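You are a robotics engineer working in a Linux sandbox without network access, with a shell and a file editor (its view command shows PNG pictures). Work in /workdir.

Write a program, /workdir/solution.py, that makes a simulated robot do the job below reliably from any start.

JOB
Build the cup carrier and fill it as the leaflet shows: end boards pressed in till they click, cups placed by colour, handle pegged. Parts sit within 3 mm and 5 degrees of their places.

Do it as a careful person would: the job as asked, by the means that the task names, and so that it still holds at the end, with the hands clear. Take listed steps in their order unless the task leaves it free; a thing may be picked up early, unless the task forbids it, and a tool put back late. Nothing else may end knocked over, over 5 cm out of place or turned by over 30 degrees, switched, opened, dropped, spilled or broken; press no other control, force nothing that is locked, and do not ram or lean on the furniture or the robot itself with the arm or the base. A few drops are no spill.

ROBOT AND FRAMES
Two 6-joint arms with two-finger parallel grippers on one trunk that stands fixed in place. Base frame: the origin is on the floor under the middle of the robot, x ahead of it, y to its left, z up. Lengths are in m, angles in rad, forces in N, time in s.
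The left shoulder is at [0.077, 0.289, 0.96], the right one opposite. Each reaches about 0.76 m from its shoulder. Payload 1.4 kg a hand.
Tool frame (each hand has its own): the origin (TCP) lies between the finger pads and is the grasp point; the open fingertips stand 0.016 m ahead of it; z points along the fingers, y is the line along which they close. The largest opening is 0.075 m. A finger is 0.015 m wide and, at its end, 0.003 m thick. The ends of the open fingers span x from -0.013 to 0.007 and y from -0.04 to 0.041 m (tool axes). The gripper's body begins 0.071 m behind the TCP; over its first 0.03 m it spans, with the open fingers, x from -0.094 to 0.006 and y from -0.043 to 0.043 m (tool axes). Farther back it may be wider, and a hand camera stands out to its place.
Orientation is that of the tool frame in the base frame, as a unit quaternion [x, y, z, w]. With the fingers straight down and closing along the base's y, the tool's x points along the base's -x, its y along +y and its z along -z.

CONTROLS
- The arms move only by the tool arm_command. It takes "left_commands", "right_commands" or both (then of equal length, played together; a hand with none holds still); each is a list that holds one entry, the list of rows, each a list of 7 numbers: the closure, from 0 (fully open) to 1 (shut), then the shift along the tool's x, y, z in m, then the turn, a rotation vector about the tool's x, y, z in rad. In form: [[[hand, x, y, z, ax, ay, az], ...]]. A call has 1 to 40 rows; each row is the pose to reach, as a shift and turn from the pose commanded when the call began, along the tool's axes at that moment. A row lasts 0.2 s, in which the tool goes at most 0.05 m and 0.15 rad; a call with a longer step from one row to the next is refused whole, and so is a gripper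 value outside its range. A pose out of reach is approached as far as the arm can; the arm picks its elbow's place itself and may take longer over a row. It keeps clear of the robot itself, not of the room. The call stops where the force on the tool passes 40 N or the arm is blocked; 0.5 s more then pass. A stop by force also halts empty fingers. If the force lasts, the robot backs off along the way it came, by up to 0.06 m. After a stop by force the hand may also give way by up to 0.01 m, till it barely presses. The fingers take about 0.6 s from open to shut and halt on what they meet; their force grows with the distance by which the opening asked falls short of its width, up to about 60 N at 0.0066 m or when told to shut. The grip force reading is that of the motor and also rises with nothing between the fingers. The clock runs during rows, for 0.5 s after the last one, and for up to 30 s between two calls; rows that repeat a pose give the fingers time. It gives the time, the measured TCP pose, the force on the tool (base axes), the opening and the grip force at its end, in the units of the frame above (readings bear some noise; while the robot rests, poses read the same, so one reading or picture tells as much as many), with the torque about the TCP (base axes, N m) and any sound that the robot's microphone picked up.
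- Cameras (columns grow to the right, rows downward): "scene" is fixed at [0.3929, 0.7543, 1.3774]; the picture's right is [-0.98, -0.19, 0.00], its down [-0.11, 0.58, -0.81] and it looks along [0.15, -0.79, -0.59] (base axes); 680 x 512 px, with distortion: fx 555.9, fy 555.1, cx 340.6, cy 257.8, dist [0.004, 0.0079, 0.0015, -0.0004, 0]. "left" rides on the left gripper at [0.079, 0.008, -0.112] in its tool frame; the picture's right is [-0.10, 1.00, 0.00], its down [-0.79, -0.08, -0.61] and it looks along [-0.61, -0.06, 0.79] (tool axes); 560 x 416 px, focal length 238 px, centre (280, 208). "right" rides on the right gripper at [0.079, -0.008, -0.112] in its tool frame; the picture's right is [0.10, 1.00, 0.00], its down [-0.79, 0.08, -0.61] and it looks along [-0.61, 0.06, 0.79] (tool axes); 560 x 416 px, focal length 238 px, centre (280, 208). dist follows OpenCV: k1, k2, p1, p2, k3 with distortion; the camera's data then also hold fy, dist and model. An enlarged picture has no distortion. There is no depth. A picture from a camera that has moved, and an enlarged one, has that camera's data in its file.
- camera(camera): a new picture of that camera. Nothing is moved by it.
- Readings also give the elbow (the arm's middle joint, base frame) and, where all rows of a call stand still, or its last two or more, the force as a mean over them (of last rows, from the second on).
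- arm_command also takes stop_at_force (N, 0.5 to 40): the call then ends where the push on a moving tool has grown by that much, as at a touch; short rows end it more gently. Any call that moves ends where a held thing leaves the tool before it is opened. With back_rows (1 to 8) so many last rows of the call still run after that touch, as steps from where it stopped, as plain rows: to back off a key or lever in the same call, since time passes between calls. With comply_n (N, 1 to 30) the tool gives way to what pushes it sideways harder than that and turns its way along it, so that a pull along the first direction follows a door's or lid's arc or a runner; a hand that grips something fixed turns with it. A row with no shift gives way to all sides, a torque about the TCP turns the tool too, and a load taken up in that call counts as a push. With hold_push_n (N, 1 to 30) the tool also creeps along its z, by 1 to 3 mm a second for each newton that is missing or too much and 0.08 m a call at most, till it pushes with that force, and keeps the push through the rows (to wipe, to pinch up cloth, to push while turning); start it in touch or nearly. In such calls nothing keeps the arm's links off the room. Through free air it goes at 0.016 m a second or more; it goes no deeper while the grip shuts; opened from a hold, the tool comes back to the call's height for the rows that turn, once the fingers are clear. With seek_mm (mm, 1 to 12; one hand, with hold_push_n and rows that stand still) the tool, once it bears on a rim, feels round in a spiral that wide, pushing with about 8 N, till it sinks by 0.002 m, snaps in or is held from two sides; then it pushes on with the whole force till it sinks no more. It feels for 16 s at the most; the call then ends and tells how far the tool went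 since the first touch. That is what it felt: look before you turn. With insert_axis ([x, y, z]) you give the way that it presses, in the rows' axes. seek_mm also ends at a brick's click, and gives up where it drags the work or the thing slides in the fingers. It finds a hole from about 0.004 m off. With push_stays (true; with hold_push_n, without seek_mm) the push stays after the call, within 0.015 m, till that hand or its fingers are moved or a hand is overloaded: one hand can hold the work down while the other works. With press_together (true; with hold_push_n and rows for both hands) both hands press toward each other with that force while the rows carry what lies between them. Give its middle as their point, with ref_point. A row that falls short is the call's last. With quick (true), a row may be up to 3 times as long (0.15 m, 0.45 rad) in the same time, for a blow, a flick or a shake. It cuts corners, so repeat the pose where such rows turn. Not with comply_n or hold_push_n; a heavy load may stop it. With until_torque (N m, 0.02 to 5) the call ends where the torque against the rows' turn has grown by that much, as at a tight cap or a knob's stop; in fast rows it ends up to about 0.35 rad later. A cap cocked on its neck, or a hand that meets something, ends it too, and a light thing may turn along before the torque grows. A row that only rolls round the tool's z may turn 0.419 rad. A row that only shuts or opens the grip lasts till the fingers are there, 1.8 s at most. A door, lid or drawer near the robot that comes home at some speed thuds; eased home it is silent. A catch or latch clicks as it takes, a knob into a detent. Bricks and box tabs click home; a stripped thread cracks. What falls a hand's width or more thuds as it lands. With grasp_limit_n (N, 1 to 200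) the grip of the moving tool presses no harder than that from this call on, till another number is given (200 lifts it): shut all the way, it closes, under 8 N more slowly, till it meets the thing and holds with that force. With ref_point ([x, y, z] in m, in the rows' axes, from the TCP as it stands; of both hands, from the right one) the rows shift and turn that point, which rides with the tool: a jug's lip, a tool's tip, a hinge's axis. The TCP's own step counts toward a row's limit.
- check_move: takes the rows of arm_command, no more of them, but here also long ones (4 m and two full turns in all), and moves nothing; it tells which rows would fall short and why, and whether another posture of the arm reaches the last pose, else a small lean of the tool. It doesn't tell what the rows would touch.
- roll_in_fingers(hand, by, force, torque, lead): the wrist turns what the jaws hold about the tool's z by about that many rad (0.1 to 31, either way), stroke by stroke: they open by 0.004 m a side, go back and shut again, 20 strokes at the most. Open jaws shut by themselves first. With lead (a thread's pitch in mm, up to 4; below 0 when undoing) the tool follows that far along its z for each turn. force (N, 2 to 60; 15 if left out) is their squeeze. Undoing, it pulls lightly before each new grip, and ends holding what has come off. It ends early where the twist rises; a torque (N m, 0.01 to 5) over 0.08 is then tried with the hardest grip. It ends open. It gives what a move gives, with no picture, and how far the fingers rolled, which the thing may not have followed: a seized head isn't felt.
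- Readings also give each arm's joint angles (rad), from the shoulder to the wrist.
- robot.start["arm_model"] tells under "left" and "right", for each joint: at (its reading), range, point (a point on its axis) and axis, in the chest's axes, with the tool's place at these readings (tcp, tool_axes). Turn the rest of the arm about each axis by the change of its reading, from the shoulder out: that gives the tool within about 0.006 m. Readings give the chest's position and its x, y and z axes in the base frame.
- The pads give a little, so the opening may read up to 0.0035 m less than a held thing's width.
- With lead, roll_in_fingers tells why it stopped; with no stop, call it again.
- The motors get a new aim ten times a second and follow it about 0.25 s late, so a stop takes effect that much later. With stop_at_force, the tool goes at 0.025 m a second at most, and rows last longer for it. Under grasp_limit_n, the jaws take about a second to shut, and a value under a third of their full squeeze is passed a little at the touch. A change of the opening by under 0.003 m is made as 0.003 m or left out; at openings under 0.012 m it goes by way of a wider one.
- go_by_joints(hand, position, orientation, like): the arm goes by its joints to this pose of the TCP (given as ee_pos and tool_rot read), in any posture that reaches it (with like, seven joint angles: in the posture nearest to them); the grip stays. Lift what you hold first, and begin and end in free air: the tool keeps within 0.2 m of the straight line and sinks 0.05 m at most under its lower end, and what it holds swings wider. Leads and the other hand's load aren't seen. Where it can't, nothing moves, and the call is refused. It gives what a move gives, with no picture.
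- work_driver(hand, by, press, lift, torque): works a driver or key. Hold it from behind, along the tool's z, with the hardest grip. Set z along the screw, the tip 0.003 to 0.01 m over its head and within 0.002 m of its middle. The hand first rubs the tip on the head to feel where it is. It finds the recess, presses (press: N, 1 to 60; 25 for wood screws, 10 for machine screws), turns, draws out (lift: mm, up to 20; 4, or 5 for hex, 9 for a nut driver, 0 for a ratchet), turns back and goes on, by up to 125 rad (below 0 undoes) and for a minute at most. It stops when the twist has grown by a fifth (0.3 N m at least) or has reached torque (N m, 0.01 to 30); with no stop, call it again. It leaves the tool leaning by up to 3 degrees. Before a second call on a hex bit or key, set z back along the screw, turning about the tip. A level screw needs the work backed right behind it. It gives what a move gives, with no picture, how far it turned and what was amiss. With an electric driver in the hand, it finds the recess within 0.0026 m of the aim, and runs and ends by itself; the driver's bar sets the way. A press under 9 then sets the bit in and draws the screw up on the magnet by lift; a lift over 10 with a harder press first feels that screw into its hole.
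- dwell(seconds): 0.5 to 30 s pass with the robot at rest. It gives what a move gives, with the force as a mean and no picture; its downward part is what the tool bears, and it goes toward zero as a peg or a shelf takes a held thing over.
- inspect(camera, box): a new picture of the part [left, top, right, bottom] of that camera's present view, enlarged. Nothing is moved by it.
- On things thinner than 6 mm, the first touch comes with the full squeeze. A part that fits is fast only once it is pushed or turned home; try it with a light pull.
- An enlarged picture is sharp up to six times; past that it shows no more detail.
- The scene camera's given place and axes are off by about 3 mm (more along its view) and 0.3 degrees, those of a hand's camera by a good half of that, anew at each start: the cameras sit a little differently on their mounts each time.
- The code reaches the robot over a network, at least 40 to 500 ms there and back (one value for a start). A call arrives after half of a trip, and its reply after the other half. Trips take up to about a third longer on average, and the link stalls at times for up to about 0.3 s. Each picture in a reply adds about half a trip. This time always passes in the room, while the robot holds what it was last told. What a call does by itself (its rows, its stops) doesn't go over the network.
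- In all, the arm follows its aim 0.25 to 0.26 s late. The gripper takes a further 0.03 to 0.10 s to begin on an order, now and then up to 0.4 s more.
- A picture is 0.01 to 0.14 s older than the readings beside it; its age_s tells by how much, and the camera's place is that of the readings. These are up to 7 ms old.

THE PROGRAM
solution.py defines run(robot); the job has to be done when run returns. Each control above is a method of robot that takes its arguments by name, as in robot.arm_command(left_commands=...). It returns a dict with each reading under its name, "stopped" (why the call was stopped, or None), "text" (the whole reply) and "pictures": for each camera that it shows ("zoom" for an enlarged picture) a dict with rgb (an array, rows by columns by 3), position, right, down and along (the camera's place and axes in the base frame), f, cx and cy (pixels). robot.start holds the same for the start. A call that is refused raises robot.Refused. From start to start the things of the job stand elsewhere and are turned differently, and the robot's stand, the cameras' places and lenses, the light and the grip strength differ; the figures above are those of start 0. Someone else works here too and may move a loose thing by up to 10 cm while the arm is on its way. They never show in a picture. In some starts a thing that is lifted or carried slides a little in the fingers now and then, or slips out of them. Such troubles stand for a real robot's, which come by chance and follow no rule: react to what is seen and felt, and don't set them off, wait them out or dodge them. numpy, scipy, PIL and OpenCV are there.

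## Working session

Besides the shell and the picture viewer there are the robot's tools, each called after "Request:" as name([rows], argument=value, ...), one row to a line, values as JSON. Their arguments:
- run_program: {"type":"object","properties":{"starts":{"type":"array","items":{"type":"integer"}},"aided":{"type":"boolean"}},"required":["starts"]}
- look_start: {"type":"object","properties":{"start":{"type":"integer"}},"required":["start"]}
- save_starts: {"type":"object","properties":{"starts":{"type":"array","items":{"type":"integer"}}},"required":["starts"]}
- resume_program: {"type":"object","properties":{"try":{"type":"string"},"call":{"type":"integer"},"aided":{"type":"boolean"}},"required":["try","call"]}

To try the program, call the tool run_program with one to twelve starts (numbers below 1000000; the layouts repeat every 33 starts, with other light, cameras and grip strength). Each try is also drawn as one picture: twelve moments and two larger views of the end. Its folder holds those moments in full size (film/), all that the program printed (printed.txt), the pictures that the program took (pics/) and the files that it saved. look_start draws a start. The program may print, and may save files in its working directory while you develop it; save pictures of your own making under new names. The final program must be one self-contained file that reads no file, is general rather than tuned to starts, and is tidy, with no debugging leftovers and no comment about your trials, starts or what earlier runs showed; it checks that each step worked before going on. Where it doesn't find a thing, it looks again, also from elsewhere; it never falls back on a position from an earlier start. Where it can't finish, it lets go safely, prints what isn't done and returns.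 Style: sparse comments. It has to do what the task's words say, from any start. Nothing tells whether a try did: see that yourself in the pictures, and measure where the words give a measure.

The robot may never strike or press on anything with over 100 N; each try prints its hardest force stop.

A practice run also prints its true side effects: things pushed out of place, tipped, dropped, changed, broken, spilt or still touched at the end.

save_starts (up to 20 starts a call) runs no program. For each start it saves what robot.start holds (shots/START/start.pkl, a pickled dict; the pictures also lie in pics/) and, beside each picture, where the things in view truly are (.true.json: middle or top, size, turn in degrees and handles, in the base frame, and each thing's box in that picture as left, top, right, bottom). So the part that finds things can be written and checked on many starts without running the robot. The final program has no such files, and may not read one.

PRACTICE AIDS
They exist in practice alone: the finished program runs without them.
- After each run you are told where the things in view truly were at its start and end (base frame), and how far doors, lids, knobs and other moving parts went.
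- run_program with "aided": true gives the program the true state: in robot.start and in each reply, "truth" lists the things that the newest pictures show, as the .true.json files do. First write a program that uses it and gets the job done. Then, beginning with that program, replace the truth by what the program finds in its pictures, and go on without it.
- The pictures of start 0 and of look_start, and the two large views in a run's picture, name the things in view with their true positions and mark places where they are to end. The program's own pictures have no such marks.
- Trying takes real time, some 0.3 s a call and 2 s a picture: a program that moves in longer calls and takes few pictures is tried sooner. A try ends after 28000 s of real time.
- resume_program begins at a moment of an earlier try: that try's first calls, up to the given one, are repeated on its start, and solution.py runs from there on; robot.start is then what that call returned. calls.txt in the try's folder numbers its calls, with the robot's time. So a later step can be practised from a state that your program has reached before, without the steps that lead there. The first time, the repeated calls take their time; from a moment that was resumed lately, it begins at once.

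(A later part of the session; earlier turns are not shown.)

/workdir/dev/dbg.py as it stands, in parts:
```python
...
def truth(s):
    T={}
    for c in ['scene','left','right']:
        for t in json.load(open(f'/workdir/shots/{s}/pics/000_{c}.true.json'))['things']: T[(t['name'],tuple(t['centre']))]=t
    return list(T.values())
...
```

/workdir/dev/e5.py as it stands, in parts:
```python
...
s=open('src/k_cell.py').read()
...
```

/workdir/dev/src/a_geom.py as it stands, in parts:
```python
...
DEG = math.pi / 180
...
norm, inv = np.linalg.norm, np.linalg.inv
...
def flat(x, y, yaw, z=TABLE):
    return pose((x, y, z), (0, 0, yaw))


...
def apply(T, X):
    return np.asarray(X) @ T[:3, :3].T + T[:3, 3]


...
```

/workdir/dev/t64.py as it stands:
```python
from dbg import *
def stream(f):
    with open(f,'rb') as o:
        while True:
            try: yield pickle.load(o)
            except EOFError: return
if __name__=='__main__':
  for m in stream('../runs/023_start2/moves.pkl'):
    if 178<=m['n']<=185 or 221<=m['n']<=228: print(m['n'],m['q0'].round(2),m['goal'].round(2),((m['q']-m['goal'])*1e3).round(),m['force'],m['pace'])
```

Request:
run_program(starts=[0,1,2,3,4,8,9,10,12,15,16,21], aided=true)

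```text
start 0: the program ran to its end; ended at 1579 s after 911 calls; force stops 0; side effects: none; picture: runs/027_start0/film.png
truly, at the start (base frame, m): carrier base middle [0.545, 0.001, 0.737], turned 2.0 degrees; long slat middle [0.549, 0.226, 0.761], turned 28.0 degrees; long slat middle [0.565, 0.194, 0.761], turned 28.0 degrees; long slat middle [0.582, 0.162, 0.761], turned 28.0 degrees; cross slat middle [0.515, 0.29, 0.757], turned -62.0 degrees; cross slat middle [0.532, 0.258, 0.757], turned -62.0 degrees; tall tea cup middle [0.396, -0.245, 0.766], turned -97.0 degrees; tall tea cup middle [0.543, -0.332, 0.766], turned 21.0 degrees; tall tea cup middle [0.428, -0.321, 0.766], turned 84.0 degrees; tall tea cup middle [0.518, -0.185, 0.766], turned -84.0 degrees; tall tea cup middle [0.609, -0.191, 0.766], turned -4.0 degrees; tall tea cup middle [0.589, -0.418, 0.766], turned -80.0 degrees; handle bar middle [0.653, -0.356, 0.738], turned -84.0 degrees; handle peg middle [0.379, -0.417, 0.737], turned 164.0 degrees; handle peg middle [0.496, -0.498, 0.737], turned -126.0 degrees; end board middle [0.482, 0.354, 0.805], turned -62.0 degrees
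truly, at the end (base frame, m): carrier base middle [0.413, 0.004, 0.737], turned -87.0 degrees; long slat middle [0.475, 0.008, 0.761], turned -87.0 degrees; long slat middle [0.351, 0.0, 0.761], turned -87.0 degrees; long slat middle [0.413, 0.004, 0.761], turned -87.0 degrees; cross slat middle [0.415, -0.027, 0.765], turned -86.0 degrees; cross slat middle [0.411, 0.035, 0.765], turned -86.0 degrees; tall tea cup middle [0.379, 0.066, 0.78], turned -20.0 degrees; tall tea cup middle [0.447, -0.054, 0.78], turned 100.0 degrees; tall tea cup middle [0.444, 0.006, 0.78], turned 131.0 degrees; tall tea cup middle [0.382, 0.002, 0.78], turned -23.0 degrees; tall tea cup middle [0.44, 0.067, 0.78], turned -117.0 degrees; tall tea cup middle [0.385, -0.058, 0.78], turned -103.0 degrees; handle bar middle [0.413, 0.004, 0.857], turned 94.0 degrees; handle peg middle [0.42, -0.102, 0.866], turned -167.0 degrees; handle peg middle [0.406, 0.111, 0.866], turned 127.0 degrees; end board middle [0.419, -0.089, 0.806], turned -86.0 degrees
the carrier is built, filled and pegged

start 1: the program ran to its end; ended at 2112 s after 1066 calls; force stops 0; side effects: none; picture: runs/027_start1/film.png
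truly, at the start (base frame, m): carrier base middle [0.449, -0.005, 0.737], turned 9.0 degrees; long slat middle [0.536, 0.221, 0.761], turned -21.0 degrees; long slat middle [0.523, 0.188, 0.761], turned -21.0 degrees; long slat middle [0.51, 0.154, 0.761], turned -21.0 degrees; cross slat middle [0.562, 0.289, 0.757], turned -111.0 degrees; cross slat middle [0.549, 0.255, 0.757], turned -111.0 degrees; tall tea cup middle [0.388, -0.175, 0.766], turned 101.0 degrees; tall tea cup middle [0.407, -0.3, 0.766], turned -160.0 degrees; tall tea cup middle [0.363, -0.426, 0.766], turned 133.0 degrees; tall tea cup middle [0.469, -0.153, 0.766], turned -124.0 degrees; tall tea cup middle [0.581, -0.162, 0.766], turned -103.0 degrees; tall tea cup middle [0.524, -0.273, 0.766], turned -42.0 degrees; handle bar middle [0.631, -0.345, 0.738], turned -85.0 degrees; handle peg middle [0.405, -0.5, 0.737], turned 46.0 degrees; handle peg middle [0.457, -0.372, 0.737], turned 55.0 degrees; end board middle [0.588, 0.356, 0.805], turned -111.0 degrees
truly, at the end (base frame, m): carrier base middle [0.432, 0.023, 0.737], turned -107.0 degrees; long slat middle [0.432, 0.023, 0.761], turned -107.0 degrees; long slat middle [0.373, 0.041, 0.761], turned -107.0 degrees; long slat middle [0.491, 0.005, 0.761], turned -107.0 degrees; cross slat middle [0.423, -0.006, 0.765], turned 73.0 degrees; cross slat middle [0.441, 0.053, 0.765], turned -107.0 degrees; tall tea cup middle [0.445, -0.044, 0.78], turned 131.0 degrees; tall tea cup middle [0.421, 0.093, 0.78], turned -129.0 degrees; tall tea cup middle [0.404, 0.035, 0.78], turned -154.0 degrees; tall tea cup middle [0.462, 0.014, 0.78], turned -139.0 degrees; tall tea cup middle [0.48, 0.073, 0.78], turned -28.0 degrees;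 tall tea cup middle [0.384, -0.028, 0.78], turned -29.0 degrees; handle bar middle [0.432, 0.024, 0.857], turned 73.0 degrees; handle peg middle [0.4, -0.078, 0.866], turned 164.0 degrees; handle peg middle [0.464, 0.127, 0.867], turned 112.0 degrees; end board middle [0.459, 0.112, 0.806], turned -107.0 degrees
the cross slat slid in the fingers
the green cup is not where it was
off its place: long slat by 3.4 mm, white cup by 3.2 mm

start 2: the program ran to its end; ended at 1443 s after 900 calls; force stops 0; side effects: none; picture: runs/027_start2/film.png
truly, at the start (base frame, m): carrier base middle [0.465, 0.016, 0.737], turned -1.0 degrees; long slat middle [0.45, 0.268, 0.761], turned -32.0 degrees; long slat middle [0.431, 0.238, 0.761], turned -32.0 degrees; long slat middle [0.412, 0.208, 0.761], turned -32.0 degrees; cross slat middle [0.489, 0.329, 0.757], turned -122.0 degrees; cross slat middle [0.47, 0.299, 0.757], turned -122.0 degrees; tall tea cup middle [0.376, -0.133, 0.766], turned 67.0 degrees; tall tea cup middle [0.44, -0.297, 0.766], turned -127.0 degrees; tall tea cup middle [0.304, -0.221, 0.766], turned -29.0 degrees; tall tea cup middle [0.615, -0.135, 0.766], turned 18.0 degrees; tall tea cup middle [0.485, -0.156, 0.766], turned -154.0 degrees; tall tea cup middle [0.524, -0.274, 0.766], turned -10.0 degrees; handle bar middle [0.711, -0.251, 0.738], turned -178.0 degrees; handle peg middle [0.391, -0.443, 0.737], turned -105.0 degrees; handle peg middle [0.543, -0.381, 0.737], turned 47.0 degrees; end board middle [0.528, 0.39, 0.805], turned -122.0 degrees
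truly, at the end (base frame, m): carrier base middle [0.354, 0.053, 0.737], turned -89.0 degrees; long slat middle [0.354, 0.053, 0.761], turned -89.0 degrees; long slat middle [0.292, 0.051, 0.761], turned -89.0 degrees; long slat middle [0.416, 0.055, 0.761], turned -89.0 degrees; cross slat middle [0.355, 0.022, 0.765], turned -88.0 degrees; cross slat middle [0.353, 0.084, 0.765], turned -88.0 degrees; tall tea cup middle [0.387, -0.008, 0.78], turned 116.0 degrees; tall tea cup middle [0.323, 0.114, 0.78], turned -66.0 degrees; tall tea cup middle [0.324, 0.052, 0.78], turned 19.0 degrees; tall tea cup middle [0.386, 0.054, 0.78], turned 51.0 degrees; tall tea cup middle [0.324, -0.009, 0.78], turned -126.0 degrees; tall tea cup middle [0.383, 0.115, 0.78], turned 113.0 degrees; handle bar middle [0.354, 0.053, 0.857], turned -89.0 degrees; handle peg middle [0.355, -0.054, 0.866], turned -160.0 degrees; handle peg middle [0.352, 0.16, 0.866], turned 107.0 degrees; end board middle [0.356, -0.04, 0.806], turned 91.0 degrees
the carrier is built, filled and pegged

start 3: the program ran to its end; ended at 1949 s after 1096 calls; force stops 0; side effects: none; picture: runs/027_start3/film.png
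truly, at the start (base frame, m): carrier base middle [0.516, -0.051, 0.737], turned 10.0 degrees; long slat middle [0.558, 0.167, 0.761], turned 6.0 degrees; long slat middle [0.562, 0.131, 0.761], turned 6.0 degrees; long slat middle [0.566, 0.095, 0.761], turned 6.0 degrees; cross slat middle [0.55, 0.238, 0.757], turned -84.0 degrees; cross slat middle [0.554, 0.202, 0.757], turned -84.0 degrees; tall tea cup middle [0.385, -0.239, 0.766], turned 88.0 degrees; tall tea cup middle [0.484, -0.401, 0.766], turned -164.0 degrees; tall tea cup middle [0.396, -0.409, 0.766], turned -87.0 degrees; tall tea cup middle [0.599, -0.354, 0.766], turned 173.0 degrees; tall tea cup middle [0.395, -0.327, 0.766], turned -160.0 degrees; tall tea cup middle [0.601, -0.498, 0.766], turned 121.0 degrees; handle bar middle [0.697, -0.208, 0.738], turned 98.0 degrees; handle peg middle [0.355, -0.539, 0.761], turned -121.0 degrees; handle peg middle [0.501, -0.474, 0.737], turned 151.0 degrees; end board middle [0.542, 0.31, 0.805], turned -84.0 degrees
truly, at the end (base frame, m): carrier base middle [0.407, -0.005, 0.737], turned -95.0 degrees; long slat middle [0.468, -0.011, 0.761], turned -95.0 degrees; long slat middle [0.345, 0.0, 0.761], turned -95.0 degrees; long slat middle [0.407, -0.006, 0.761], turned -95.0 degrees; cross slat middle [0.403, -0.036, 0.765], turned -95.0 degrees; cross slat middle [0.409, 0.026, 0.765], turned -95.0 degrees; tall tea cup middle [0.383, 0.061, 0.78], turned 141.0 degrees; tall tea cup middle [0.431, -0.069, 0.78], turned -80.0 degrees; tall tea cup middle [0.376, -0.001, 0.78], turned -2.0 degrees; tall tea cup middle [0.438, -0.008, 0.78], turned -132.0 degrees; tall tea cup middle [0.37, -0.063, 0.78], turned 16.0 degrees; tall tea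 cup middle [0.446, 0.053, 0.78], turned -113.0 degrees; handle bar middle [0.407, -0.004, 0.857], turned 85.0 degrees; handle peg middle [0.397, -0.11, 0.866], turned -6.0 degrees; handle peg middle [0.417, 0.102, 0.866], turned -8.0 degrees; end board middle [0.416, 0.087, 0.806], turned -95.0 degrees
the carrier is built, filled and pegged

start 4: the program ran to its end; ended at 869 s after 465 calls; force stops 0; side effects: none; picture: runs/027_start4/film.png
truly, at the start (base frame, m): carrier base middle [0.519, -0.022, 0.737], turned -100.0 degrees; long slat middle [0.571, 0.231, 0.761], turned -8.0 degrees; long slat middle [0.566, 0.195, 0.761], turned -8.0 degrees; long slat middle [0.561, 0.16, 0.761], turned -8.0 degrees; cross slat middle [0.581, 0.302, 0.757], turned -98.0 degrees; cross slat middle [0.576, 0.267, 0.757], turned -98.0 degrees; tall tea cup middle [0.377, -0.341, 0.766], turned 107.0 degrees; tall tea cup middle [0.386, -0.225, 0.766], turned 175.0 degrees; tall tea cup middle [0.353, -0.435, 0.766], turned -164.0 degrees; tall tea cup middle [0.561, -0.216, 0.766], turned 10.0 degrees; tall tea cup middle [0.481, -0.212, 0.766], turned 6.0 degrees; tall tea cup middle [0.536, -0.32, 0.766], turned 159.0 degrees; handle bar middle [0.693, -0.349, 0.738], turned -90.0 degrees; handle peg middle [0.44, -0.509, 0.737], turned -133.0 degrees; handle peg middle [0.487, -0.434, 0.761], turned -3.0 degrees; end board middle [0.59, 0.374, 0.805], turned -98.0 degrees
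truly, at the end (base frame, m): carrier base middle [0.392, 0.12, 0.737], turned -114.0 degrees; long slat middle [0.334, 0.145, 0.761], turned -113.0 degrees; long slat middle [0.392, 0.12, 0.761], turned -113.0 degrees; long slat middle [0.449, 0.096, 0.761], turned -114.0 degrees; cross slat middle [0.379, 0.092, 0.765], turned -113.0 degrees; cross slat middle [0.404, 0.149, 0.765], turned -113.0 degrees; tall tea cup middle [0.377, -0.341, 0.766], turned 107.0 degrees; tall tea cup middle [0.386, -0.225, 0.766], turned 175.0 degrees; tall tea cup middle [0.353, -0.435, 0.766], turned -164.0 degrees; tall tea cup middle [0.561, -0.216, 0.766], turned 10.0 degrees; tall tea cup middle [0.481, -0.212, 0.766], turned 6.0 degrees; tall tea cup middle [0.536, -0.32, 0.766], turned 159.0 degrees; handle bar middle [0.693, -0.349, 0.738], turned -90.0 degrees; handle peg middle [0.44, -0.509, 0.737], turned -133.0 degrees; handle peg middle [0.487, -0.434, 0.761], turned -3.0 degrees; end board middle [0.621, 0.404, 0.805], turned -109.0 degrees
the long slat does not go in
the end board slid in the fingers
the end board slid in the fingers
the end board had to be put aside
giving up: the end board was not found
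not put in: end board, end board, green cup, green cup, blue cup, blue cup, white cup, white cup, handle bar, peg, peg

start 8: the program ran to its end; ended at 1817 s after 909 calls; force stops 0; side effects: none; picture: runs/027_start8/film.png
truly, at the start (base frame, m): carrier base middle [0.472, 0.02, 0.737], turned -163.0 degrees; long slat middle [0.475, 0.246, 0.761], turned -13.0 degrees; long slat middle [0.467, 0.211, 0.761], turned -13.0 degrees; long slat middle [0.459, 0.176, 0.761], turned -13.0 degrees; cross slat middle [0.49, 0.316, 0.757], turned -103.0 degrees; cross slat middle [0.482, 0.281, 0.757], turned -103.0 degrees; tall tea cup middle [0.314, -0.148, 0.766], turned 70.0 degrees; tall tea cup middle [0.365, -0.255, 0.766], turned -71.0 degrees; tall tea cup middle [0.285, -0.269, 0.766], turned -104.0 degrees; tall tea cup middle [0.554, -0.191, 0.766], turned -88.0 degrees; tall tea cup middle [0.481, -0.21, 0.766], turned 10.0 degrees; tall tea cup middle [0.532, -0.365, 0.766], turned 175.0 degrees; handle bar middle [0.602, -0.292, 0.738], turned -90.0 degrees; handle peg middle [0.306, -0.326, 0.737], turned -102.0 degrees; handle peg middle [0.383, -0.412, 0.761], turned 10.0 degrees; end board middle [0.506, 0.386, 0.805], turned -103.0 degrees
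truly, at the end (base frame, m): carrier base middle [0.39, 0.007, 0.737], turned 108.0 degrees; long slat middle [0.39, 0.006, 0.761], turned -72.0 degrees; long slat middle [0.449, 0.026, 0.761], turned -72.0 degrees; long slat middle [0.331, -0.012, 0.761], turned -72.0 degrees; cross slat middle [0.4, -0.023, 0.765], turned -72.0 degrees; cross slat middle [0.38, 0.036, 0.765], turned -72.0 degrees; tall tea cup middle [0.342, 0.055, 0.78], turned 58.0 degrees; tall tea cup middle [0.438, -0.043, 0.78], turned 21.0 degrees; tall tea cup middle [0.421, 0.016, 0.78], turned -101.0 degrees; tall tea cup middle [0.361, -0.002, 0.78], turned -10.0 degrees; tall tea cup middle [0.402, 0.074, 0.78], turned 113.0 degrees; tall tea cup middle [0.38, -0.061, 0.78], turned -31.0 degrees; handle bar middle [0.39, 0.007, 0.857], turned -72.0 degrees; handle peg middle [0.357, 0.109, 0.866], turned 153.0 degrees; handle peg middle [0.423, -0.095, 0.866], turned 132.0 degrees; end board middle [0.362, 0.095, 0.806], turned 108.0 degrees
the blue cup is not where it was
the carrier is built, filled and pegged

start 9: the program ran to its end; ended at 1873 s after 996 calls; force stops 0; side effects: none; picture: runs/027_start9/film.png
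truly, at the start (base frame, m): carrier base middle [0.416, 0.021, 0.737], turned -11.0 degrees; long slat middle [0.483, 0.302, 0.761], turned 32.0 degrees; long slat middle [0.502, 0.271, 0.761], turned 32.0 degrees; long slat middle [0.521, 0.241, 0.761], turned 32.0 degrees; cross slat middle [0.445, 0.363, 0.757], turned -58.0 degrees; cross slat middle [0.464, 0.332, 0.757], turned -58.0 degrees; tall tea cup middle [0.258, -0.141, 0.766], turned -138.0 degrees; tall tea cup middle [0.358, -0.274, 0.766], turned 27.0 degrees; tall tea cup middle [0.261, -0.338, 0.766], turned 94.0 degrees; tall tea cup middle [0.458, -0.193, 0.766], turned 123.0 degrees; tall tea cup middle [0.352, -0.145, 0.766], turned -12.0 degrees; tall tea cup middle [0.518, -0.305, 0.766], turned -41.0 degrees; handle bar middle [0.388, -0.459, 0.738], turned 2.0 degrees; handle peg middle [0.439, -0.323, 0.737], turned -71.0 degrees; handle peg middle [0.492, -0.419, 0.737], turned -125.0 degrees; end board middle [0.407, 0.424, 0.805], turned -58.0 degrees
truly, at the end (base frame, m): carrier base middle [0.377, 0.039, 0.737], turned -85.0 degrees; long slat middle [0.439, 0.044, 0.761], turned -85.0 degrees; long slat middle [0.316, 0.033, 0.761], turned -85.0 degrees; long slat middle [0.377, 0.039, 0.761], turned -85.0 degrees; cross slat middle [0.38, 0.008, 0.765], turned -85.0 degrees; cross slat middle [0.375, 0.07, 0.765], turned -85.0 degrees; tall tea cup middle [0.342, 0.099, 0.78], turned -176.0 degrees; tall tea cup middle [0.413, -0.019, 0.78], turned 91.0 degrees; tall tea cup middle [0.41, 0.042, 0.78], turned -156.0 degrees; tall tea cup middle [0.347, 0.037, 0.78], turned -173.0 degrees; tall tea cup middle [0.352, -0.025, 0.78], turned 83.0 degrees; tall tea cup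 middle [0.403, 0.104, 0.78], turned 67.0 degrees; handle bar middle [0.377, 0.039, 0.857], turned 95.0 degrees; handle peg middle [0.386, -0.068, 0.866], turned -174.0 degrees; handle peg middle [0.368, 0.145, 0.866], turned 11.0 degrees; end board middle [0.386, -0.054, 0.806], turned -85.0 degrees
the carrier is built, filled and pegged

start 10: the program ran to its end; ended at 1592 s after 821 calls; force stops 0; side effects: none; picture: runs/027_start10/film.png
truly, at the start (base frame, m): carrier base middle [0.466, -0.018, 0.737], turned -79.0 degrees; long slat middle [0.491, 0.27, 0.761], turned -19.0 degrees; long slat middle [0.479, 0.236, 0.761], turned -19.0 degrees; long slat middle [0.467, 0.202, 0.761], turned -19.0 degrees; cross slat middle [0.515, 0.338, 0.757], turned -109.0 degrees; cross slat middle [0.503, 0.304, 0.757], turned -109.0 degrees; tall tea cup middle [0.366, -0.201, 0.766], turned 55.0 degrees; tall tea cup middle [0.465, -0.317, 0.766], turned 10.0 degrees; tall tea cup middle [0.33, -0.318, 0.766], turned 26.0 degrees; tall tea cup middle [0.526, -0.221, 0.766], turned 5.0 degrees; tall tea cup middle [0.455, -0.229, 0.766], turned -2.0 degrees; tall tea cup middle [0.636, -0.21, 0.766], turned 14.0 degrees; handle bar middle [0.577, -0.289, 0.738], turned 90.0 degrees; handle peg middle [0.508, -0.453, 0.737], turned 143.0 degrees; handle peg middle [0.307, -0.429, 0.737], turned 112.0 degrees; end board middle [0.539, 0.406, 0.805], turned -109.0 degrees
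truly, at the end (base frame, m): carrier base middle [0.4, 0.019, 0.737], turned -108.0 degrees; long slat middle [0.459, -0.001, 0.761], turned -109.0 degrees; long slat middle [0.4, 0.019, 0.761], turned -109.0 degrees; long slat middle [0.341, 0.038, 0.761], turned -108.0 degrees; cross slat middle [0.39, -0.011, 0.765], turned -108.0 degrees; cross slat middle [0.41, 0.048, 0.765], turned -108.0 degrees; tall tea cup middle [0.412, -0.049, 0.78], turned 81.0 degrees; tall tea cup middle [0.391, 0.086, 0.78], turned 51.0 degrees; tall tea cup middle [0.43, 0.01, 0.78], turned 53.0 degrees; tall tea cup middle [0.372, 0.03, 0.78], turned 48.0 degrees; tall tea cup middle [0.352, -0.029, 0.78], turned 82.0 degrees; tall tea cup middle [0.45, 0.068, 0.78], turned 102.0 degrees; handle bar middle [0.401, 0.02, 0.857], turned -109.0 degrees; handle peg middle [0.366, -0.082, 0.866], turned 162.0 degrees; handle peg middle [0.434, 0.121, 0.866], turned 100.0 degrees; end board middle [0.43, 0.107, 0.806], turned 72.0 degrees
the carrier is built, filled and pegged

start 12: the program ran to its end; ended at 1375 s after 792 calls; force stops 0; side effects: none; picture: runs/027_start12/film.png
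truly, at the start (base frame, m): carrier base middle [0.421, -0.002, 0.737], turned 97.0 degrees; long slat middle [0.424, 0.287, 0.761], turned 7.0 degrees; long slat middle [0.428, 0.251, 0.761], turned 7.0 degrees; long slat middle [0.432, 0.215, 0.761], turned 7.0 degrees; cross slat middle [0.415, 0.358, 0.757], turned -83.0 degrees; cross slat middle [0.419, 0.323, 0.757], turned -83.0 degrees; tall tea cup middle [0.273, -0.196, 0.766], turned 102.0 degrees; tall tea cup middle [0.376, -0.262, 0.766], turned -148.0 degrees; tall tea cup middle [0.251, -0.276, 0.766], turned 5.0 degrees; tall tea cup middle [0.503, -0.203, 0.766], turned -6.0 degrees; tall tea cup middle [0.392, -0.179, 0.766], turned -83.0 degrees; tall tea cup middle [0.559, -0.311, 0.766], turned -34.0 degrees; handle bar middle [0.561, 0.037, 0.738], turned 84.0 degrees; handle peg middle [0.439, -0.369, 0.737], turned -45.0 degrees; handle peg middle [0.342, -0.395, 0.761], turned 107.0 degrees; end board middle [0.406, 0.43, 0.805], turned -83.0 degrees
truly, at the end (base frame, m): carrier base middle [0.42, -0.001, 0.737], turned 96.0 degrees; long slat middle [0.358, -0.007, 0.761], turned -84.0 degrees; long slat middle [0.481, 0.006, 0.761], turned -84.0 degrees; long slat middle [0.42, -0.001, 0.761], turned -84.0 degrees; cross slat middle [0.423, -0.031, 0.765], turned -84.0 degrees; cross slat middle [0.416, 0.03, 0.765], turned -84.0 degrees; tall tea cup middle [0.457, -0.057, 0.78], turned 110.0 degrees; tall tea cup middle [0.382, 0.058, 0.78], turned -111.0 degrees; tall tea cup middle [0.453, 0.003, 0.78], turned -4.0 degrees; tall tea cup middle [0.39, -0.004, 0.78], turned 56.0 degrees; tall tea cup middle [0.442, 0.065, 0.78], turned 29.0 degrees; tall tea cup middle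 [0.397, -0.064, 0.78], turned 78.0 degrees; handle bar middle [0.42, -0.001, 0.857], turned 96.0 degrees; handle peg middle [0.409, 0.106, 0.866], turned 140.0 degrees; handle peg middle [0.431, -0.107, 0.866], turned 67.0 degrees; end board middle [0.409, 0.092, 0.806], turned 97.0 degrees
the cross slat slid in the fingers
the carrier is built, filled and pegged

start 15: the program ran to its end; ended at 1575 s after 833 calls; force stops 0; side effects: none; picture: runs/027_start15/film.png
truly, at the start (base frame, m): carrier base middle [0.598, -0.062, 0.737], turned -6.0 degrees; long slat middle [0.431, 0.289, 0.761], turned -4.0 degrees; long slat middle [0.428, 0.253, 0.761], turned -4.0 degrees; long slat middle [0.426, 0.217, 0.761], turned -4.0 degrees; cross slat middle [0.435, 0.361, 0.757], turned -94.0 degrees; cross slat middle [0.433, 0.325, 0.757], turned -94.0 degrees; tall tea cup middle [0.369, -0.203, 0.766], turned -72.0 degrees; tall tea cup middle [0.484, -0.299, 0.766], turned 1.0 degrees; tall tea cup middle [0.351, -0.333, 0.766], turned 116.0 degrees; tall tea cup middle [0.61, -0.212, 0.766], turned 2.0 degrees; tall tea cup middle [0.448, -0.224, 0.766], turned -20.0 degrees; tall tea cup middle [0.567, -0.285, 0.766], turned -10.0 degrees; handle bar middle [0.751, -0.356, 0.738], turned 36.0 degrees; handle peg middle [0.427, -0.35, 0.737], turned -101.0 degrees; handle peg middle [0.591, -0.421, 0.737], turned -47.0 degrees; end board middle [0.44, 0.433, 0.805], turned -94.0 degrees
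truly, at the end (base frame, m): carrier base middle [0.409, 0.0, 0.737], turned -96.0 degrees; long slat middle [0.409, 0.0, 0.761], turned -96.0 degrees; long slat middle [0.471, -0.007, 0.761], turned -96.0 degrees; long slat middle [0.348, 0.006, 0.761], turned -96.0 degrees; cross slat middle [0.405, -0.031, 0.765], turned -96.0 degrees; cross slat middle [0.412, 0.031, 0.765], turned -96.0 degrees; tall tea cup middle [0.433, -0.065, 0.78], turned 26.0 degrees; tall tea cup middle [0.385, 0.066, 0.78], turned 83.0 degrees; tall tea cup middle [0.379, 0.004, 0.78], turned -176.0 degrees; tall tea cup middle [0.44, -0.003, 0.78], turned 25.0 degrees; tall tea cup middle [0.372, -0.059, 0.78], turned -21.0 degrees; tall tea cup middle [0.447, 0.058, 0.78], turned 87.0 degrees; handle bar middle [0.41, -0.002, 0.857], turned 84.0 degrees; handle peg middle [0.421, 0.104, 0.866], turned 6.0 degrees; handle peg middle [0.397, -0.108, 0.866], turned 172.0 degrees; end board middle [0.419, 0.092, 0.806], turned -96.0 degrees
the end board slid in the fingers
the blue cup slipped out of the right hand
the base is not where it was
the carrier is built, filled and pegged

start 16: the program ran to its end; ended at 1556 s after 847 calls; force stops 0; side effects: none; picture: runs/027_start16/film.png
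truly, at the start (base frame, m): carrier base middle [0.468, -0.023, 0.737], turned 38.0 degrees; long slat middle [0.541, 0.246, 0.761], turned -26.0 degrees; long slat middle [0.525, 0.213, 0.761], turned -26.0 degrees; long slat middle [0.51, 0.181, 0.761], turned -26.0 degrees; cross slat middle [0.573, 0.31, 0.757], turned -116.0 degrees; cross slat middle [0.557, 0.278, 0.757], turned -116.0 degrees; tall tea cup middle [0.349, -0.199, 0.766], turned 83.0 degrees; tall tea cup middle [0.5, -0.35, 0.766], turned 6.0 degrees; tall tea cup middle [0.421, -0.276, 0.766], turned 17.0 degrees; tall tea cup middle [0.685, -0.069, 0.766], turned -170.0 degrees; tall tea cup middle [0.517, -0.214, 0.766], turned 6.0 degrees; tall tea cup middle [0.6, -0.263, 0.766], turned 42.0 degrees; handle bar middle [0.675, -0.261, 0.738], turned -83.0 degrees; handle peg middle [0.396, -0.433, 0.761], turned -33.0 degrees; handle peg middle [0.555, -0.41, 0.737], turned 2.0 degrees; end board middle [0.604, 0.375, 0.805], turned -116.0 degrees
truly, at the end (base frame, m): carrier base middle [0.414, 0.001, 0.737], turned 97.0 degrees; long slat middle [0.476, 0.008, 0.761], turned -83.0 degrees; long slat middle [0.414, 0.001, 0.761], turned -83.0 degrees; long slat middle [0.352, -0.006, 0.761], turned 97.0 degrees; cross slat middle [0.417, -0.03, 0.765], turned -83.0 degrees; cross slat middle [0.41, 0.032, 0.765], turned -83.0 degrees; tall tea cup middle [0.452, -0.057, 0.78], turned 149.0 degrees; tall tea cup middle [0.377, 0.06, 0.78], turned 87.0 degrees; tall tea cup middle [0.385, 0.002, 0.78], turned 92.0 degrees; tall tea cup middle [0.443, 0.006, 0.78], turned -178.0 degrees; tall tea cup middle [0.39, -0.067, 0.78], turned 47.0 degrees; tall tea cup middle [0.439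, 0.067, 0.78], turned 156.0 degrees; handle bar middle [0.414, 0.001, 0.857], turned -83.0 degrees; handle peg middle [0.426, -0.106, 0.866], turned 82.0 degrees; handle peg middle [0.4, 0.107, 0.866], turned 161.0 degrees; end board middle [0.424, -0.092, 0.806], turned -83.0 degrees
off its place: blue cup by 4.1 mm, white cup by 4.7 mm

start 21: the program ran to its end; ended at 1288 s after 670 calls; force stops 0; side effects: none; picture: runs/027_start21/film.png
truly, at the start (base frame, m): carrier base middle [0.55, 0.009, 0.737], turned -15.0 degrees; long slat middle [0.517, 0.276, 0.761], turned 33.0 degrees; long slat middle [0.536, 0.246, 0.761], turned 33.0 degrees; long slat middle [0.556, 0.216, 0.761], turned 33.0 degrees; cross slat middle [0.477, 0.336, 0.757], turned -57.0 degrees; cross slat middle [0.497, 0.306, 0.757], turned -57.0 degrees; tall tea cup middle [0.439, -0.271, 0.766], turned -98.0 degrees; tall tea cup middle [0.518, -0.291, 0.766], turned 10.0 degrees; tall tea cup middle [0.4, -0.381, 0.766], turned -124.0 degrees; tall tea cup middle [0.634, -0.159, 0.766], turned -173.0 degrees; tall tea cup middle [0.496, -0.15, 0.766], turned -118.0 degrees; tall tea cup middle [0.736, -0.278, 0.766], turned 73.0 degrees; handle bar middle [0.736, -0.046, 0.738], turned 100.0 degrees; handle peg middle [0.468, -0.363, 0.737], turned -179.0 degrees; handle peg middle [0.625, -0.398, 0.737], turned 98.0 degrees; end board middle [0.437, 0.396, 0.805], turned -57.0 degrees
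truly, at the end (base frame, m): carrier base middle [0.558, 0.046, 0.737], turned -146.0 degrees; long slat middle [0.593, -0.005, 0.761], turned -146.0 degrees; long slat middle [0.558, 0.046, 0.761], turned -146.0 degrees; long slat middle [0.523, 0.098, 0.761], turned -146.0 degrees; cross slat middle [0.532, 0.029, 0.765], turned -146.0 degrees; cross slat middle [0.584, 0.064, 0.765], turned -146.0 degrees; tall tea cup middle [0.525, -0.014, 0.78], turned 104.0 degrees; tall tea cup middle [0.593, 0.106, 0.78], turned 30.0 degrees; tall tea cup middle [0.541, 0.073, 0.78], turned -73.0 degrees; tall tea cup middle [0.575, 0.021, 0.78], turned 163.0 degrees; tall tea cup middle [0.491, 0.038, 0.78], turned -67.0 degrees; tall tea cup middle [0.627, 0.055, 0.78], turned 142.0 degrees; handle bar middle [0.736, -0.046, 0.738], turned 100.0 degrees; handle peg middle [0.625, -0.398, 0.737], turned 98.0 degrees; end board middle [0.635, 0.099, 0.806], turned -146.0 degrees; end board middle [0.481, -0.006, 0.806], turned -146.0 degrees
the green cup slipped out of the right hand
giving up: the handle bar is out of reach
not put in: handle bar, peg, peg
```

```bash
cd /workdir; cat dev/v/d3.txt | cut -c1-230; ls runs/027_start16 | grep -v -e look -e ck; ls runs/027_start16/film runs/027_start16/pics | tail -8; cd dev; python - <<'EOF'
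from t64 import *
L=list(stream('../runs/027_start16/truth.pkl'));print(len(L));print(L[-1]['truth'][0][:3])
EOF
```

```text
13 [0.46,0.05,145] Ll3 [0.40,0.04,100] Ll3 Ll3 Xl5 ~Xl5 Xl4 El3 El2 cr3 cr4 cr6 cr2 cr8 cr5 RAKEr Br8 pr7 (178s)
14 [0.36,0.03,135] Ll3 Ll3 Ll3 Xl5 ~Xl4 Xl4 El3 El2 [0.40,0.04,30] cr3 cr4 cl6 cr5 cr2 cr4 [0.46,0.10,45] ~Br2 Bl6 pr5 ~pr2 pr6 (217s)
15 [0.60,-0.06,174] Ll5 [0.40,0.00,84] Ll3 Ll3 Xl5 ~Xl5 Xl3 El3 El2 cr3 cr4 cl6 cr6 cr2 cr3 Br10 pr8 pr9 (120s)
16 [0.47,-0.02,38] Ll4 [0.40,0.00,98] Ll3 Ll3 Xl5 ~Xl5 Xl4 El4 El2 cr3 cr4 cr2 cr8 cr3 ~cr3 cr5 RAKEr Br8 pr4 pr10 (121s)
17 [0.46,-0.01,162] Ll3 [0.38,0.00,102] Ll3 Ll3 Xl5 ~Xl5 Xl4 El3 El3 cr3 cr4 cr6 cr2 cr7 cr5 RAKEr ~Br2 Br5 pr6 pr10 (117s)
18 [0.42,0.07,109] Ll3 Ll3 Ll3 Xl5 ~Xl4 Xr3 El3 El2 [0.36,0.00,109] cr3 cr4 cl6 cr6 cr2 cr4 Br11 pr6 ~pr3 pr7 (206s)
19 [0.49,0.01,5] Ll3 [0.40,0.04,95] Ll3 Ll4 Xl5 ~Xl5 Xl4 El3 El2 [0.46,0.06,35] cr3 cr4 cr6 cr6 cr3 cr5 [0.50,0.06,50] RAKEr Br6 pr5 ~pr3 pr6 (263s)
20 [0.39,0.02,140] Ll3 Ll3 Ll3 [0.38,0.00,80] Xl5 ~Xl4 Xl4 El4 El1 cr3 cr4 cr6 cr6 cr2 cr3 Br7 pr7 ~pr2 pl6 (259s)
22 [0.44,0.03,106] Ll3 Ll3 Ll3 Xl5 ~Xl4 Xl4 El3 El4 [0.46,0.04,31] cr3 cr4 cr6 cr7 cr3 cr6 [0.46,0.04,61] RAKEr Br5 pr5 ~pr3 pr6 (144s)
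23 [0.48,0.04,178] Ll3 [0.38,0.02,88] Ll3 Ll3 Xl5 ~Xl4 Xl4 El3 El1 cr3 cr4 cr6 cr6 cr2 cr4 RAKEr Br7 pr6 pr11 (147s)
24 [0.55,0.04,105] Ll3 [0.38,0.02,90] Ll3 Ll3 Xl5 ~Xl4 Xl4 El3 El1 cr3 cr4 cr6 cr6 cr2 cl4 RAKEr Br8 pr6 pr8 (136s)
25 [0.48,0.01,3] Ll3 [0.38,0.04,93] Ll3 Ll3 Xl5 ~Xl6 Xl3 El3 El1 cr3 cl3 cr5 cr2 cr8 cr3 RAKEr Br7 pr7 ~pr3 pr7 (102s)
26 [0.47,-0.04,152] Ll4 [0.40,-0.02,92] Ll4 Ll4 Xl5 ~Xl4 Xl3 El3 El4 cr3 cr4 cr6 cr7 cr2 cr4 RAKEr Br9 pr8 ~pr4 pr7 (107s)
27 [0.54,0.00,13] Ll4 [0.42,0.02,103] Ll4 Ll4 Xl5 ~Xl6 Xl3 El3 El3 [0.44,0.00,58] cr3 cr4 cr6 cr6 cr2 cr4 Br5 pr2 ~pr5 pr6 (85s)
28 [0.40,0.05,9] Ll3 [0.38,0.06,54] Ll3 Ll3 Xl5 ~Xl4 Xl4 El3 El0 [0.34,0.04,174] cr3 cr5 cr5 cr2 cl4 cr11 [0.44,0.08,99] Br7 pr6 pr8 (93s)
29 [0.54,0.05,150] Ll4 [0.42,0.02,90] Ll4 Ll4 Xl5 ~Xl4 Xl4 El4 El2 cr3 cr4 cr6 cr2 cr8 cr3 RAKEr ~Br2 Br7 pr3 pr8 (82s)
30 [0.49,0.01,167] Ll3 [0.42,0.02,107] Ll3 Ll3 Xl5 ~Xl5 Xl3 El4 El3 [0.52,-0.02,17] cr3 cr4 cr6 cr7 cr3 cr4 RAKEr Br6 pr5 ~pr4 pr6 (70s)
31 [0.47,0.04,13] Ll3 [0.38,0.02,88] Ll3 Ll3 Xl5 ~Xl4 Xl4 El4 El1 cr3 cr4 cr5 cr6 cr2 cl4 RAKEr Br8 pr6 pr9 (94s)
32 [0.41,-0.03,106] Ll3 Ll4 Ll4 Xl5 ~Xl5 Xl4 El3 El4 cr3 cr4 cr6 cr2 cr8 cr4 RAKEr ~Br2 Br5 pr7 pr11 (90s)
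calls.txt
film
film.png
find0551.pkl
find0559.pkl
log.txt
moves.pkl
pics
printed.txt
solution.py
truth.pkl
902_zoom.json
902_zoom.png
903_zoom.json
903_zoom.png
904_zoom.json
904_zoom.png
905_zoom.json
905_zoom.png
160
[{'name': 'carrier base', 'centre': [0.414, 0.001, 0.737], 'size': [0.232, 0.154, 0.014], 'yaw': 97.0, 'tilt': 0, 'foot_top_z': [0.73, 0.744]}, {'name': 'long slat', 'centre': [0.476, 0.008, 0.761], 'size': [0.214, 0.006, 0.05], 'yaw': -83.0, 'tilt': 0, 'foot_top_z': [0.736, 0.786]}, {'name': 'long slat', 'centre': [0.414, 0.001, 0.761], 'size': [0.214, 0.006, 0.05], 'yaw': -83.0, 'tilt': 0, 'foot_top_z': [0.736, 0.786]}]
```

```bash
cd /workdir/dev; cat > t74.py <<'EOF'
from t64 import *
import os
def final(r):
    L=list(stream(f'{r}/truth.pkl'));last=L[-1];T={}
    for tr in last['truth']:
        for t in tr:T[t['name'],tuple(t['centre'])]=t
    T=list(T.values());b=[t for t in T if t['name']=='carrier base'][0]
    B=flat(*b['centre'][:2],b['yaw']*DEG,0)
    # refine yaw from the wooden parts and pegs
    def loc(B,t):return apply(inv(B),t['centre'])
    nom={'tall tea cup':[(x,y) for x in(-62,0,62) for y in(-31,31)],'long slat':[(0,y) for y in(-62,0,62)],'cross slat':[(x,0) for x in(-31,31)],'end board':[(x,0) for x in(-93,93)],'handle bar':[(0,0)],'handle peg':[(-107,0),(107,0)],'carrier base':[(0,0)]}
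    def off(B,t):
        d=loc(B,t)[:2]*1e3-np.array(nom[t['name']]);return d[norm(d,axis=1).argmin()]
    W=[t for t in T if t['name'] in('long slat','cross slat','end board','carrier base') and norm(off(B,t))<5]
    x=least_squares(lambda x:np.r_[np.concatenate([off(B@flat(x[0]*1e-3,x[1]*1e-3,x[2]*DEG,0),t) for t in W]),x],np.zeros(3)).x
    B=B@flat(x[0]*1e-3,x[1]*1e-3,x[2]*DEG,0)
    E=[e for e in last['est'] if e[3]];EB=E[0][1];out=[]
    for t in T:
        if t['name'] in('tall tea cup','handle bar','handle peg') and norm(off(B,t))<9:
            e=min(E,key=lambda e:norm(e[2]-t['centre']));p=apply(inv(EB),e[2])[:2]*1e3*np.sign(EB[:2,0]@B[:2,0]);d=p-np.array(nom[t['name']]);d=d[norm(d,axis=1).argmin()]
            out.append(f"{e[0].split()[0][0] if 'cup' in e[0] else e[0][-3:]}{norm(off(B,t)):.1f}/{norm(d):.1f}"+(f"t{t['tilt']}" if t['tilt'] else ''))
    return ' '.join(out)
if __name__=='__main__':
  for r in sorted(glob.glob(f'../runs/{sys.argv[1]}_*'),key=lambda s:int(s.split('start')[1])): print(r[8:],final(r))
EOF
python t74.py 027; grep -h "review" ../runs/027_start{1,16}/log.txt | cut -c1-420
```

```text
027_start0 g2.2/2.1 g2.1/2.2 w0.1/0.9 w0.1/0.7 b0.8/0.5 b2.1/1.7 bar0.0/0.7 peg0.9/0.9t1 peg0.4/0.4t2
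027_start1 g1.9/1.4 g1.6/0.9 w3.3/3.1 w0.4/0.6 b0.5/0.9 b0.9/1.0 bar0.9/0.8 peg1.5/1.0t2 peg1.7/1.0t1
027_start2 g0.5/0.0 g1.7/1.1 w1.1/0.9 w1.1/1.1 b1.0/1.0 b0.8/0.9 bar0.1/0.2 peg1.7/0.9t1 peg0.8/0.4t1
027_start3 g2.2/1.7 g1.2/1.2 w1.4/1.2 w0.5/0.3 b1.1/1.5 b2.7/2.1 bar1.4/1.3 peg1.9/1.6t2 peg0.8/1.0t3
027_start4 
027_start8 g1.3/1.0 g0.6/1.6 w1.4/0.4 w0.9/1.1 b1.9/0.9 b0.9/0.7 bar0.3/1.1 peg0.5/1.2t1 peg0.2/1.3
027_start9 g1.6/1.3 g1.4/1.6 w1.8/1.9 w1.1/1.4 b0.7/0.9 b0.7/1.4 bar0.4/0.0 peg1.0/0.5 peg0.5/0.6t1
027_start10 g2.3/1.4 g1.5/0.6 w1.2/1.1 w2.0/1.3 b1.6/1.4 b0.9/0.8 bar1.6/0.7 peg0.8/0.9 peg0.8/0.8t3
027_start12 g1.9/1.4 g0.4/0.1 w2.6/1.5 w1.2/0.6 b1.8/1.9 b2.2/1.3 bar0.5/0.3 peg1.1/0.7t1 peg0.4/0.7t3
027_start15 g0.3/0.4 g1.2/1.5 w1.2/1.3 w0.5/0.3 b0.6/0.2 b0.6/0.3 bar2.1/1.5 peg2.3/1.7t2 peg1.5/1.2t2
027_start16 g0.5/0.8 g1.3/1.1 w5.0/4.6 w2.3/1.8 b2.8/2.7 b1.7/4.0 bar0.2/0.3 peg0.6/0.5t2 peg1.8/1.4t2
027_start21 g0.8/0.5 g1.4/0.7 w1.1/1.0 w0.5/0.4 b1.9/1.2 b0.6/0.3
651 1356s review [('long slat', 0.3), ('long slat', 6.4), ('long slat', 0.5), ('cross slat', 0.5), ('cross slat', 0.2), ('end board', 0.6), ('end board', 0.6), ('green cup', 1.1), ('green cup', 1.5), ('blue cup', 0.8), ('blue cup', 0.8), ('white cup', 0.9), ('white cup', 2.1)]
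653 1356s review [('long slat', 0.4), ('long slat', 5.7), ('long slat', 0.9), ('cross slat', 0.6), ('cross slat', 0.3), ('end board', 0.5), ('end board', 0.7), ('green cup', 0.9), ('green cup', 1.3), ('blue cup', 0.6), ('blue cup', 0.9), ('white cup', 1.1), ('white cup', 1.8)]
655 1356s review [('long slat', 0.4), ('long slat', 6.3), ('long slat', 0.7), ('cross slat', 0.7), ('cross slat', 0.3), ('end board', 0.6), ('end board', 0.7), ('green cup', 0.9), ('green cup', 1.4), ('blue cup', 0.8), ('blue cup', 0.9), ('white cup', 1.1), ('white cup', 1.8)]
657 1356s review [('long slat', 0.3), ('long slat', 6.2), ('long slat', 0.5), ('cross slat', 0.6), ('cross slat', 0.3), ('end board', 0.6), ('end board', 0.7), ('green cup', 0.9), ('green cup', 1.2), ('blue cup', 0.7), ('blue cup', 0.8), ('white cup', 1.2), ('white cup', 1.7)]
1006 1999s review [('long slat', 0.4), ('long slat', 1.0), ('long slat', 0.2), ('cross slat', 0.6), ('cross slat', 0.4), ('end board', 0.4), ('end board', 0.5), ('green cup', 1.1), ('green cup', 1.0), ('blue cup', 1.2), ('blue cup', 0.7), ('white cup', 0.7), ('white cup', 3.4), ('handle bar', 1.8), ('peg', 1.1), ('peg', 0.8)]
1009 2004s review [('long slat', 0.5), ('long slat', 1.0), ('long slat', 0.4), ('cross slat', 0.5), ('cross slat', 0.4), ('end board', 0.5), ('end board', 0.4), ('green cup', 1.2), ('green cup', 0.9), ('blue cup', 1.2), ('blue cup', 0.6), ('white cup', 0.7), ('white cup', 3.3), ('handle bar', 2.0), ('peg', 1.3), ('peg', 0.9)]
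1011 2004s review [('long slat', 0.5), ('long slat', 1.0), ('long slat', 0.3), ('cross slat', 0.5), ('cross slat', 0.3), ('end board', 0.4), ('end board', 0.4), ('green cup', 1.2), ('green cup', 0.9), ('blue cup', 1.1), ('blue cup', 0.6), ('white cup', 0.7), ('white cup', 3.2), ('handle bar', 2.1), ('peg', 1.3), ('peg', 0.9)]
1013 2004s review [('long slat', 0.5), ('long slat', 1.0), ('long slat', 0.3), ('cross slat', 0.6), ('cross slat', 0.4), ('end board', 0.4), ('end board', 0.3), ('green cup', 1.3), ('green cup', 0.9), ('blue cup', 1.2), ('blue cup', 0.6), ('white cup', 0.7), ('white cup', 3.2), ('handle bar', 2.2), ('peg', 1.2), ('peg', 1.0)]
1064 2099s review [('long slat', 0.6), ('long slat', 3.4), ('long slat', 0.8), ('cross slat', 0.4), ('cross slat', 0.2), ('end board', 0.6), ('end board', 0.4), ('green cup', 0.9), ('green cup', 1.5), ('blue cup', 1.0), ('blue cup', 1.0), ('white cup', 0.7), ('white cup', 3.2), ('handle bar', 1.5), ('peg', 1.0), ('peg', 0.7)]
542 1020s review [('long slat', 0.8), ('long slat', 0.7), ('long slat', 0.7), ('cross slat', 0.3), ('cross slat', 0.2), ('end board', 0.7), ('end board', 0.6), ('green cup', 1.3), ('green cup', 1.0), ('blue cup', 1.5), ('blue cup', 1.1), ('white cup', 0.7), ('white cup', 2.0)]
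827 1527s review [('long slat', 1.0), ('long slat', 0.2), ('long slat', 0.4), ('cross slat', 0.6), ('cross slat', 0.5), ('end board', 0.9), ('end board', 0.3), ('green cup', 1.4), ('green cup', 0.1), ('blue cup', 3.0), ('blue cup', 2.5), ('white cup', 4.7), ('white cup', 1.8), ('handle bar', 1.7), ('peg', 1.1), ('peg', 0.5)]
829 1527s review [('long slat', 1.0), ('long slat', 0.3), ('long slat', 1.5), ('cross slat', 0.5), ('cross slat', 0.6), ('end board', 1.1), ('end board', 0.6), ('green cup', 1.3), ('green cup', 0.2), ('blue cup', 4.4), ('blue cup', 2.7), ('white cup', 4.7), ('white cup', 1.9), ('handle bar', 1.6), ('peg', 1.2), ('peg', 0.6)]
831 1527s review [('long slat', 0.9), ('long slat', 0.6), ('long slat', 0.4), ('cross slat', 0.4), ('cross slat', 0.6), ('end board', 1.2), ('end board', 0.6), ('green cup', 1.2), ('green cup', 0.1), ('blue cup', 3.5), ('blue cup', 2.9), ('white cup', 4.6), ('white cup', 1.9), ('handle bar', 1.6), ('peg', 1.2), ('peg', 0.7)]
833 1527s review [('long slat', 0.9), ('long slat', 0.8), ('long slat', 0.3), ('cross slat', 0.5), ('cross slat', 0.6), ('end board', 1.1), ('end board', 0.5), ('green cup', 1.2), ('green cup', 0.2), ('blue cup', 4.1), ('blue cup', 2.8), ('white cup', 4.6), ('white cup', 1.9), ('handle bar', 1.6), ('peg', 1.2), ('peg', 0.7)]
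835 1527s review [('long slat', 1.0), ('long slat', 0.2), ('long slat', 0.4), ('cross slat', 0.6), ('cross slat', 0.7), ('end board', 1.1), ('end board', 0.5), ('green cup', 1.2), ('green cup', 0.2), ('blue cup', 4.3), ('blue cup', 2.9), ('white cup', 4.6), ('white cup', 1.9), ('handle bar', 1.5), ('peg', 1.1), ('peg', 0.7)]
837 1527s review [('long slat', 1.0), ('long slat', 0.7), ('long slat', 1.0), ('cross slat', 0.5), ('cross slat', 0.6), ('end board', 1.1), ('end board', 0.6), ('green cup', 1.2), ('green cup', 0.2), ('blue cup', 3.5), ('blue cup', 2.9), ('white cup', 4.6), ('white cup', 1.9), ('handle bar', 1.6), ('peg', 1.2), ('peg', 0.6)]
839 1527s review [('long slat', 1.0), ('long slat', 1.0), ('long slat', 0.5), ('cross slat', 0.6), ('cross slat', 0.6), ('end board', 1.1), ('end board', 0.5), ('green cup', 1.2), ('green cup', 0.1), ('blue cup', 3.6), ('blue cup', 2.8), ('white cup', 4.6), ('white cup', 2.0), ('handle bar', 1.6), ('peg', 1.2), ('peg', 0.7)]
841 1527s review [('long slat', 1.0), ('long slat', 0.6), ('long slat', 1.0), ('cross slat', 0.6), ('cross slat', 0.6), ('end board', 1.0), ('end board', 0.2), ('green cup', 1.3), ('green cup', 2.0), ('blue cup', 3.4), ('blue cup', 2.7), ('white cup', 4.7), ('white cup', 2.1), ('handle bar', 1.7), ('peg', 1.2), ('peg', 0.7)]
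843 1527s review [('long slat', 0.9), ('long slat', 1.9), ('long slat', 0.3), ('cross slat', 0.5), ('cross slat', 0.7), ('end board', 1.0), ('end board', 0.4), ('green cup', 1.2), ('green cup', 0.3), ('blue cup', 3.6), ('blue cup', 2.8), ('white cup', 4.7), ('white cup', 2.0), ('handle bar', 1.7), ('peg', 1.2), ('peg', 0.8)]
845 1527s review [('long slat', 0.9), ('long slat', 0.7), ('long slat', 1.0), ('cross slat', 0.5), ('cross slat', 0.6), ('end board', 1.1), ('end board', 0.3), ('green cup', 1.2), ('green cup', 0.9), ('blue cup', 4.1), ('blue cup', 2.8), ('white cup', 4.7), ('white cup', 1.9), ('handle bar', 1.6), ('peg', 1.2), ('peg', 0.7)]
```

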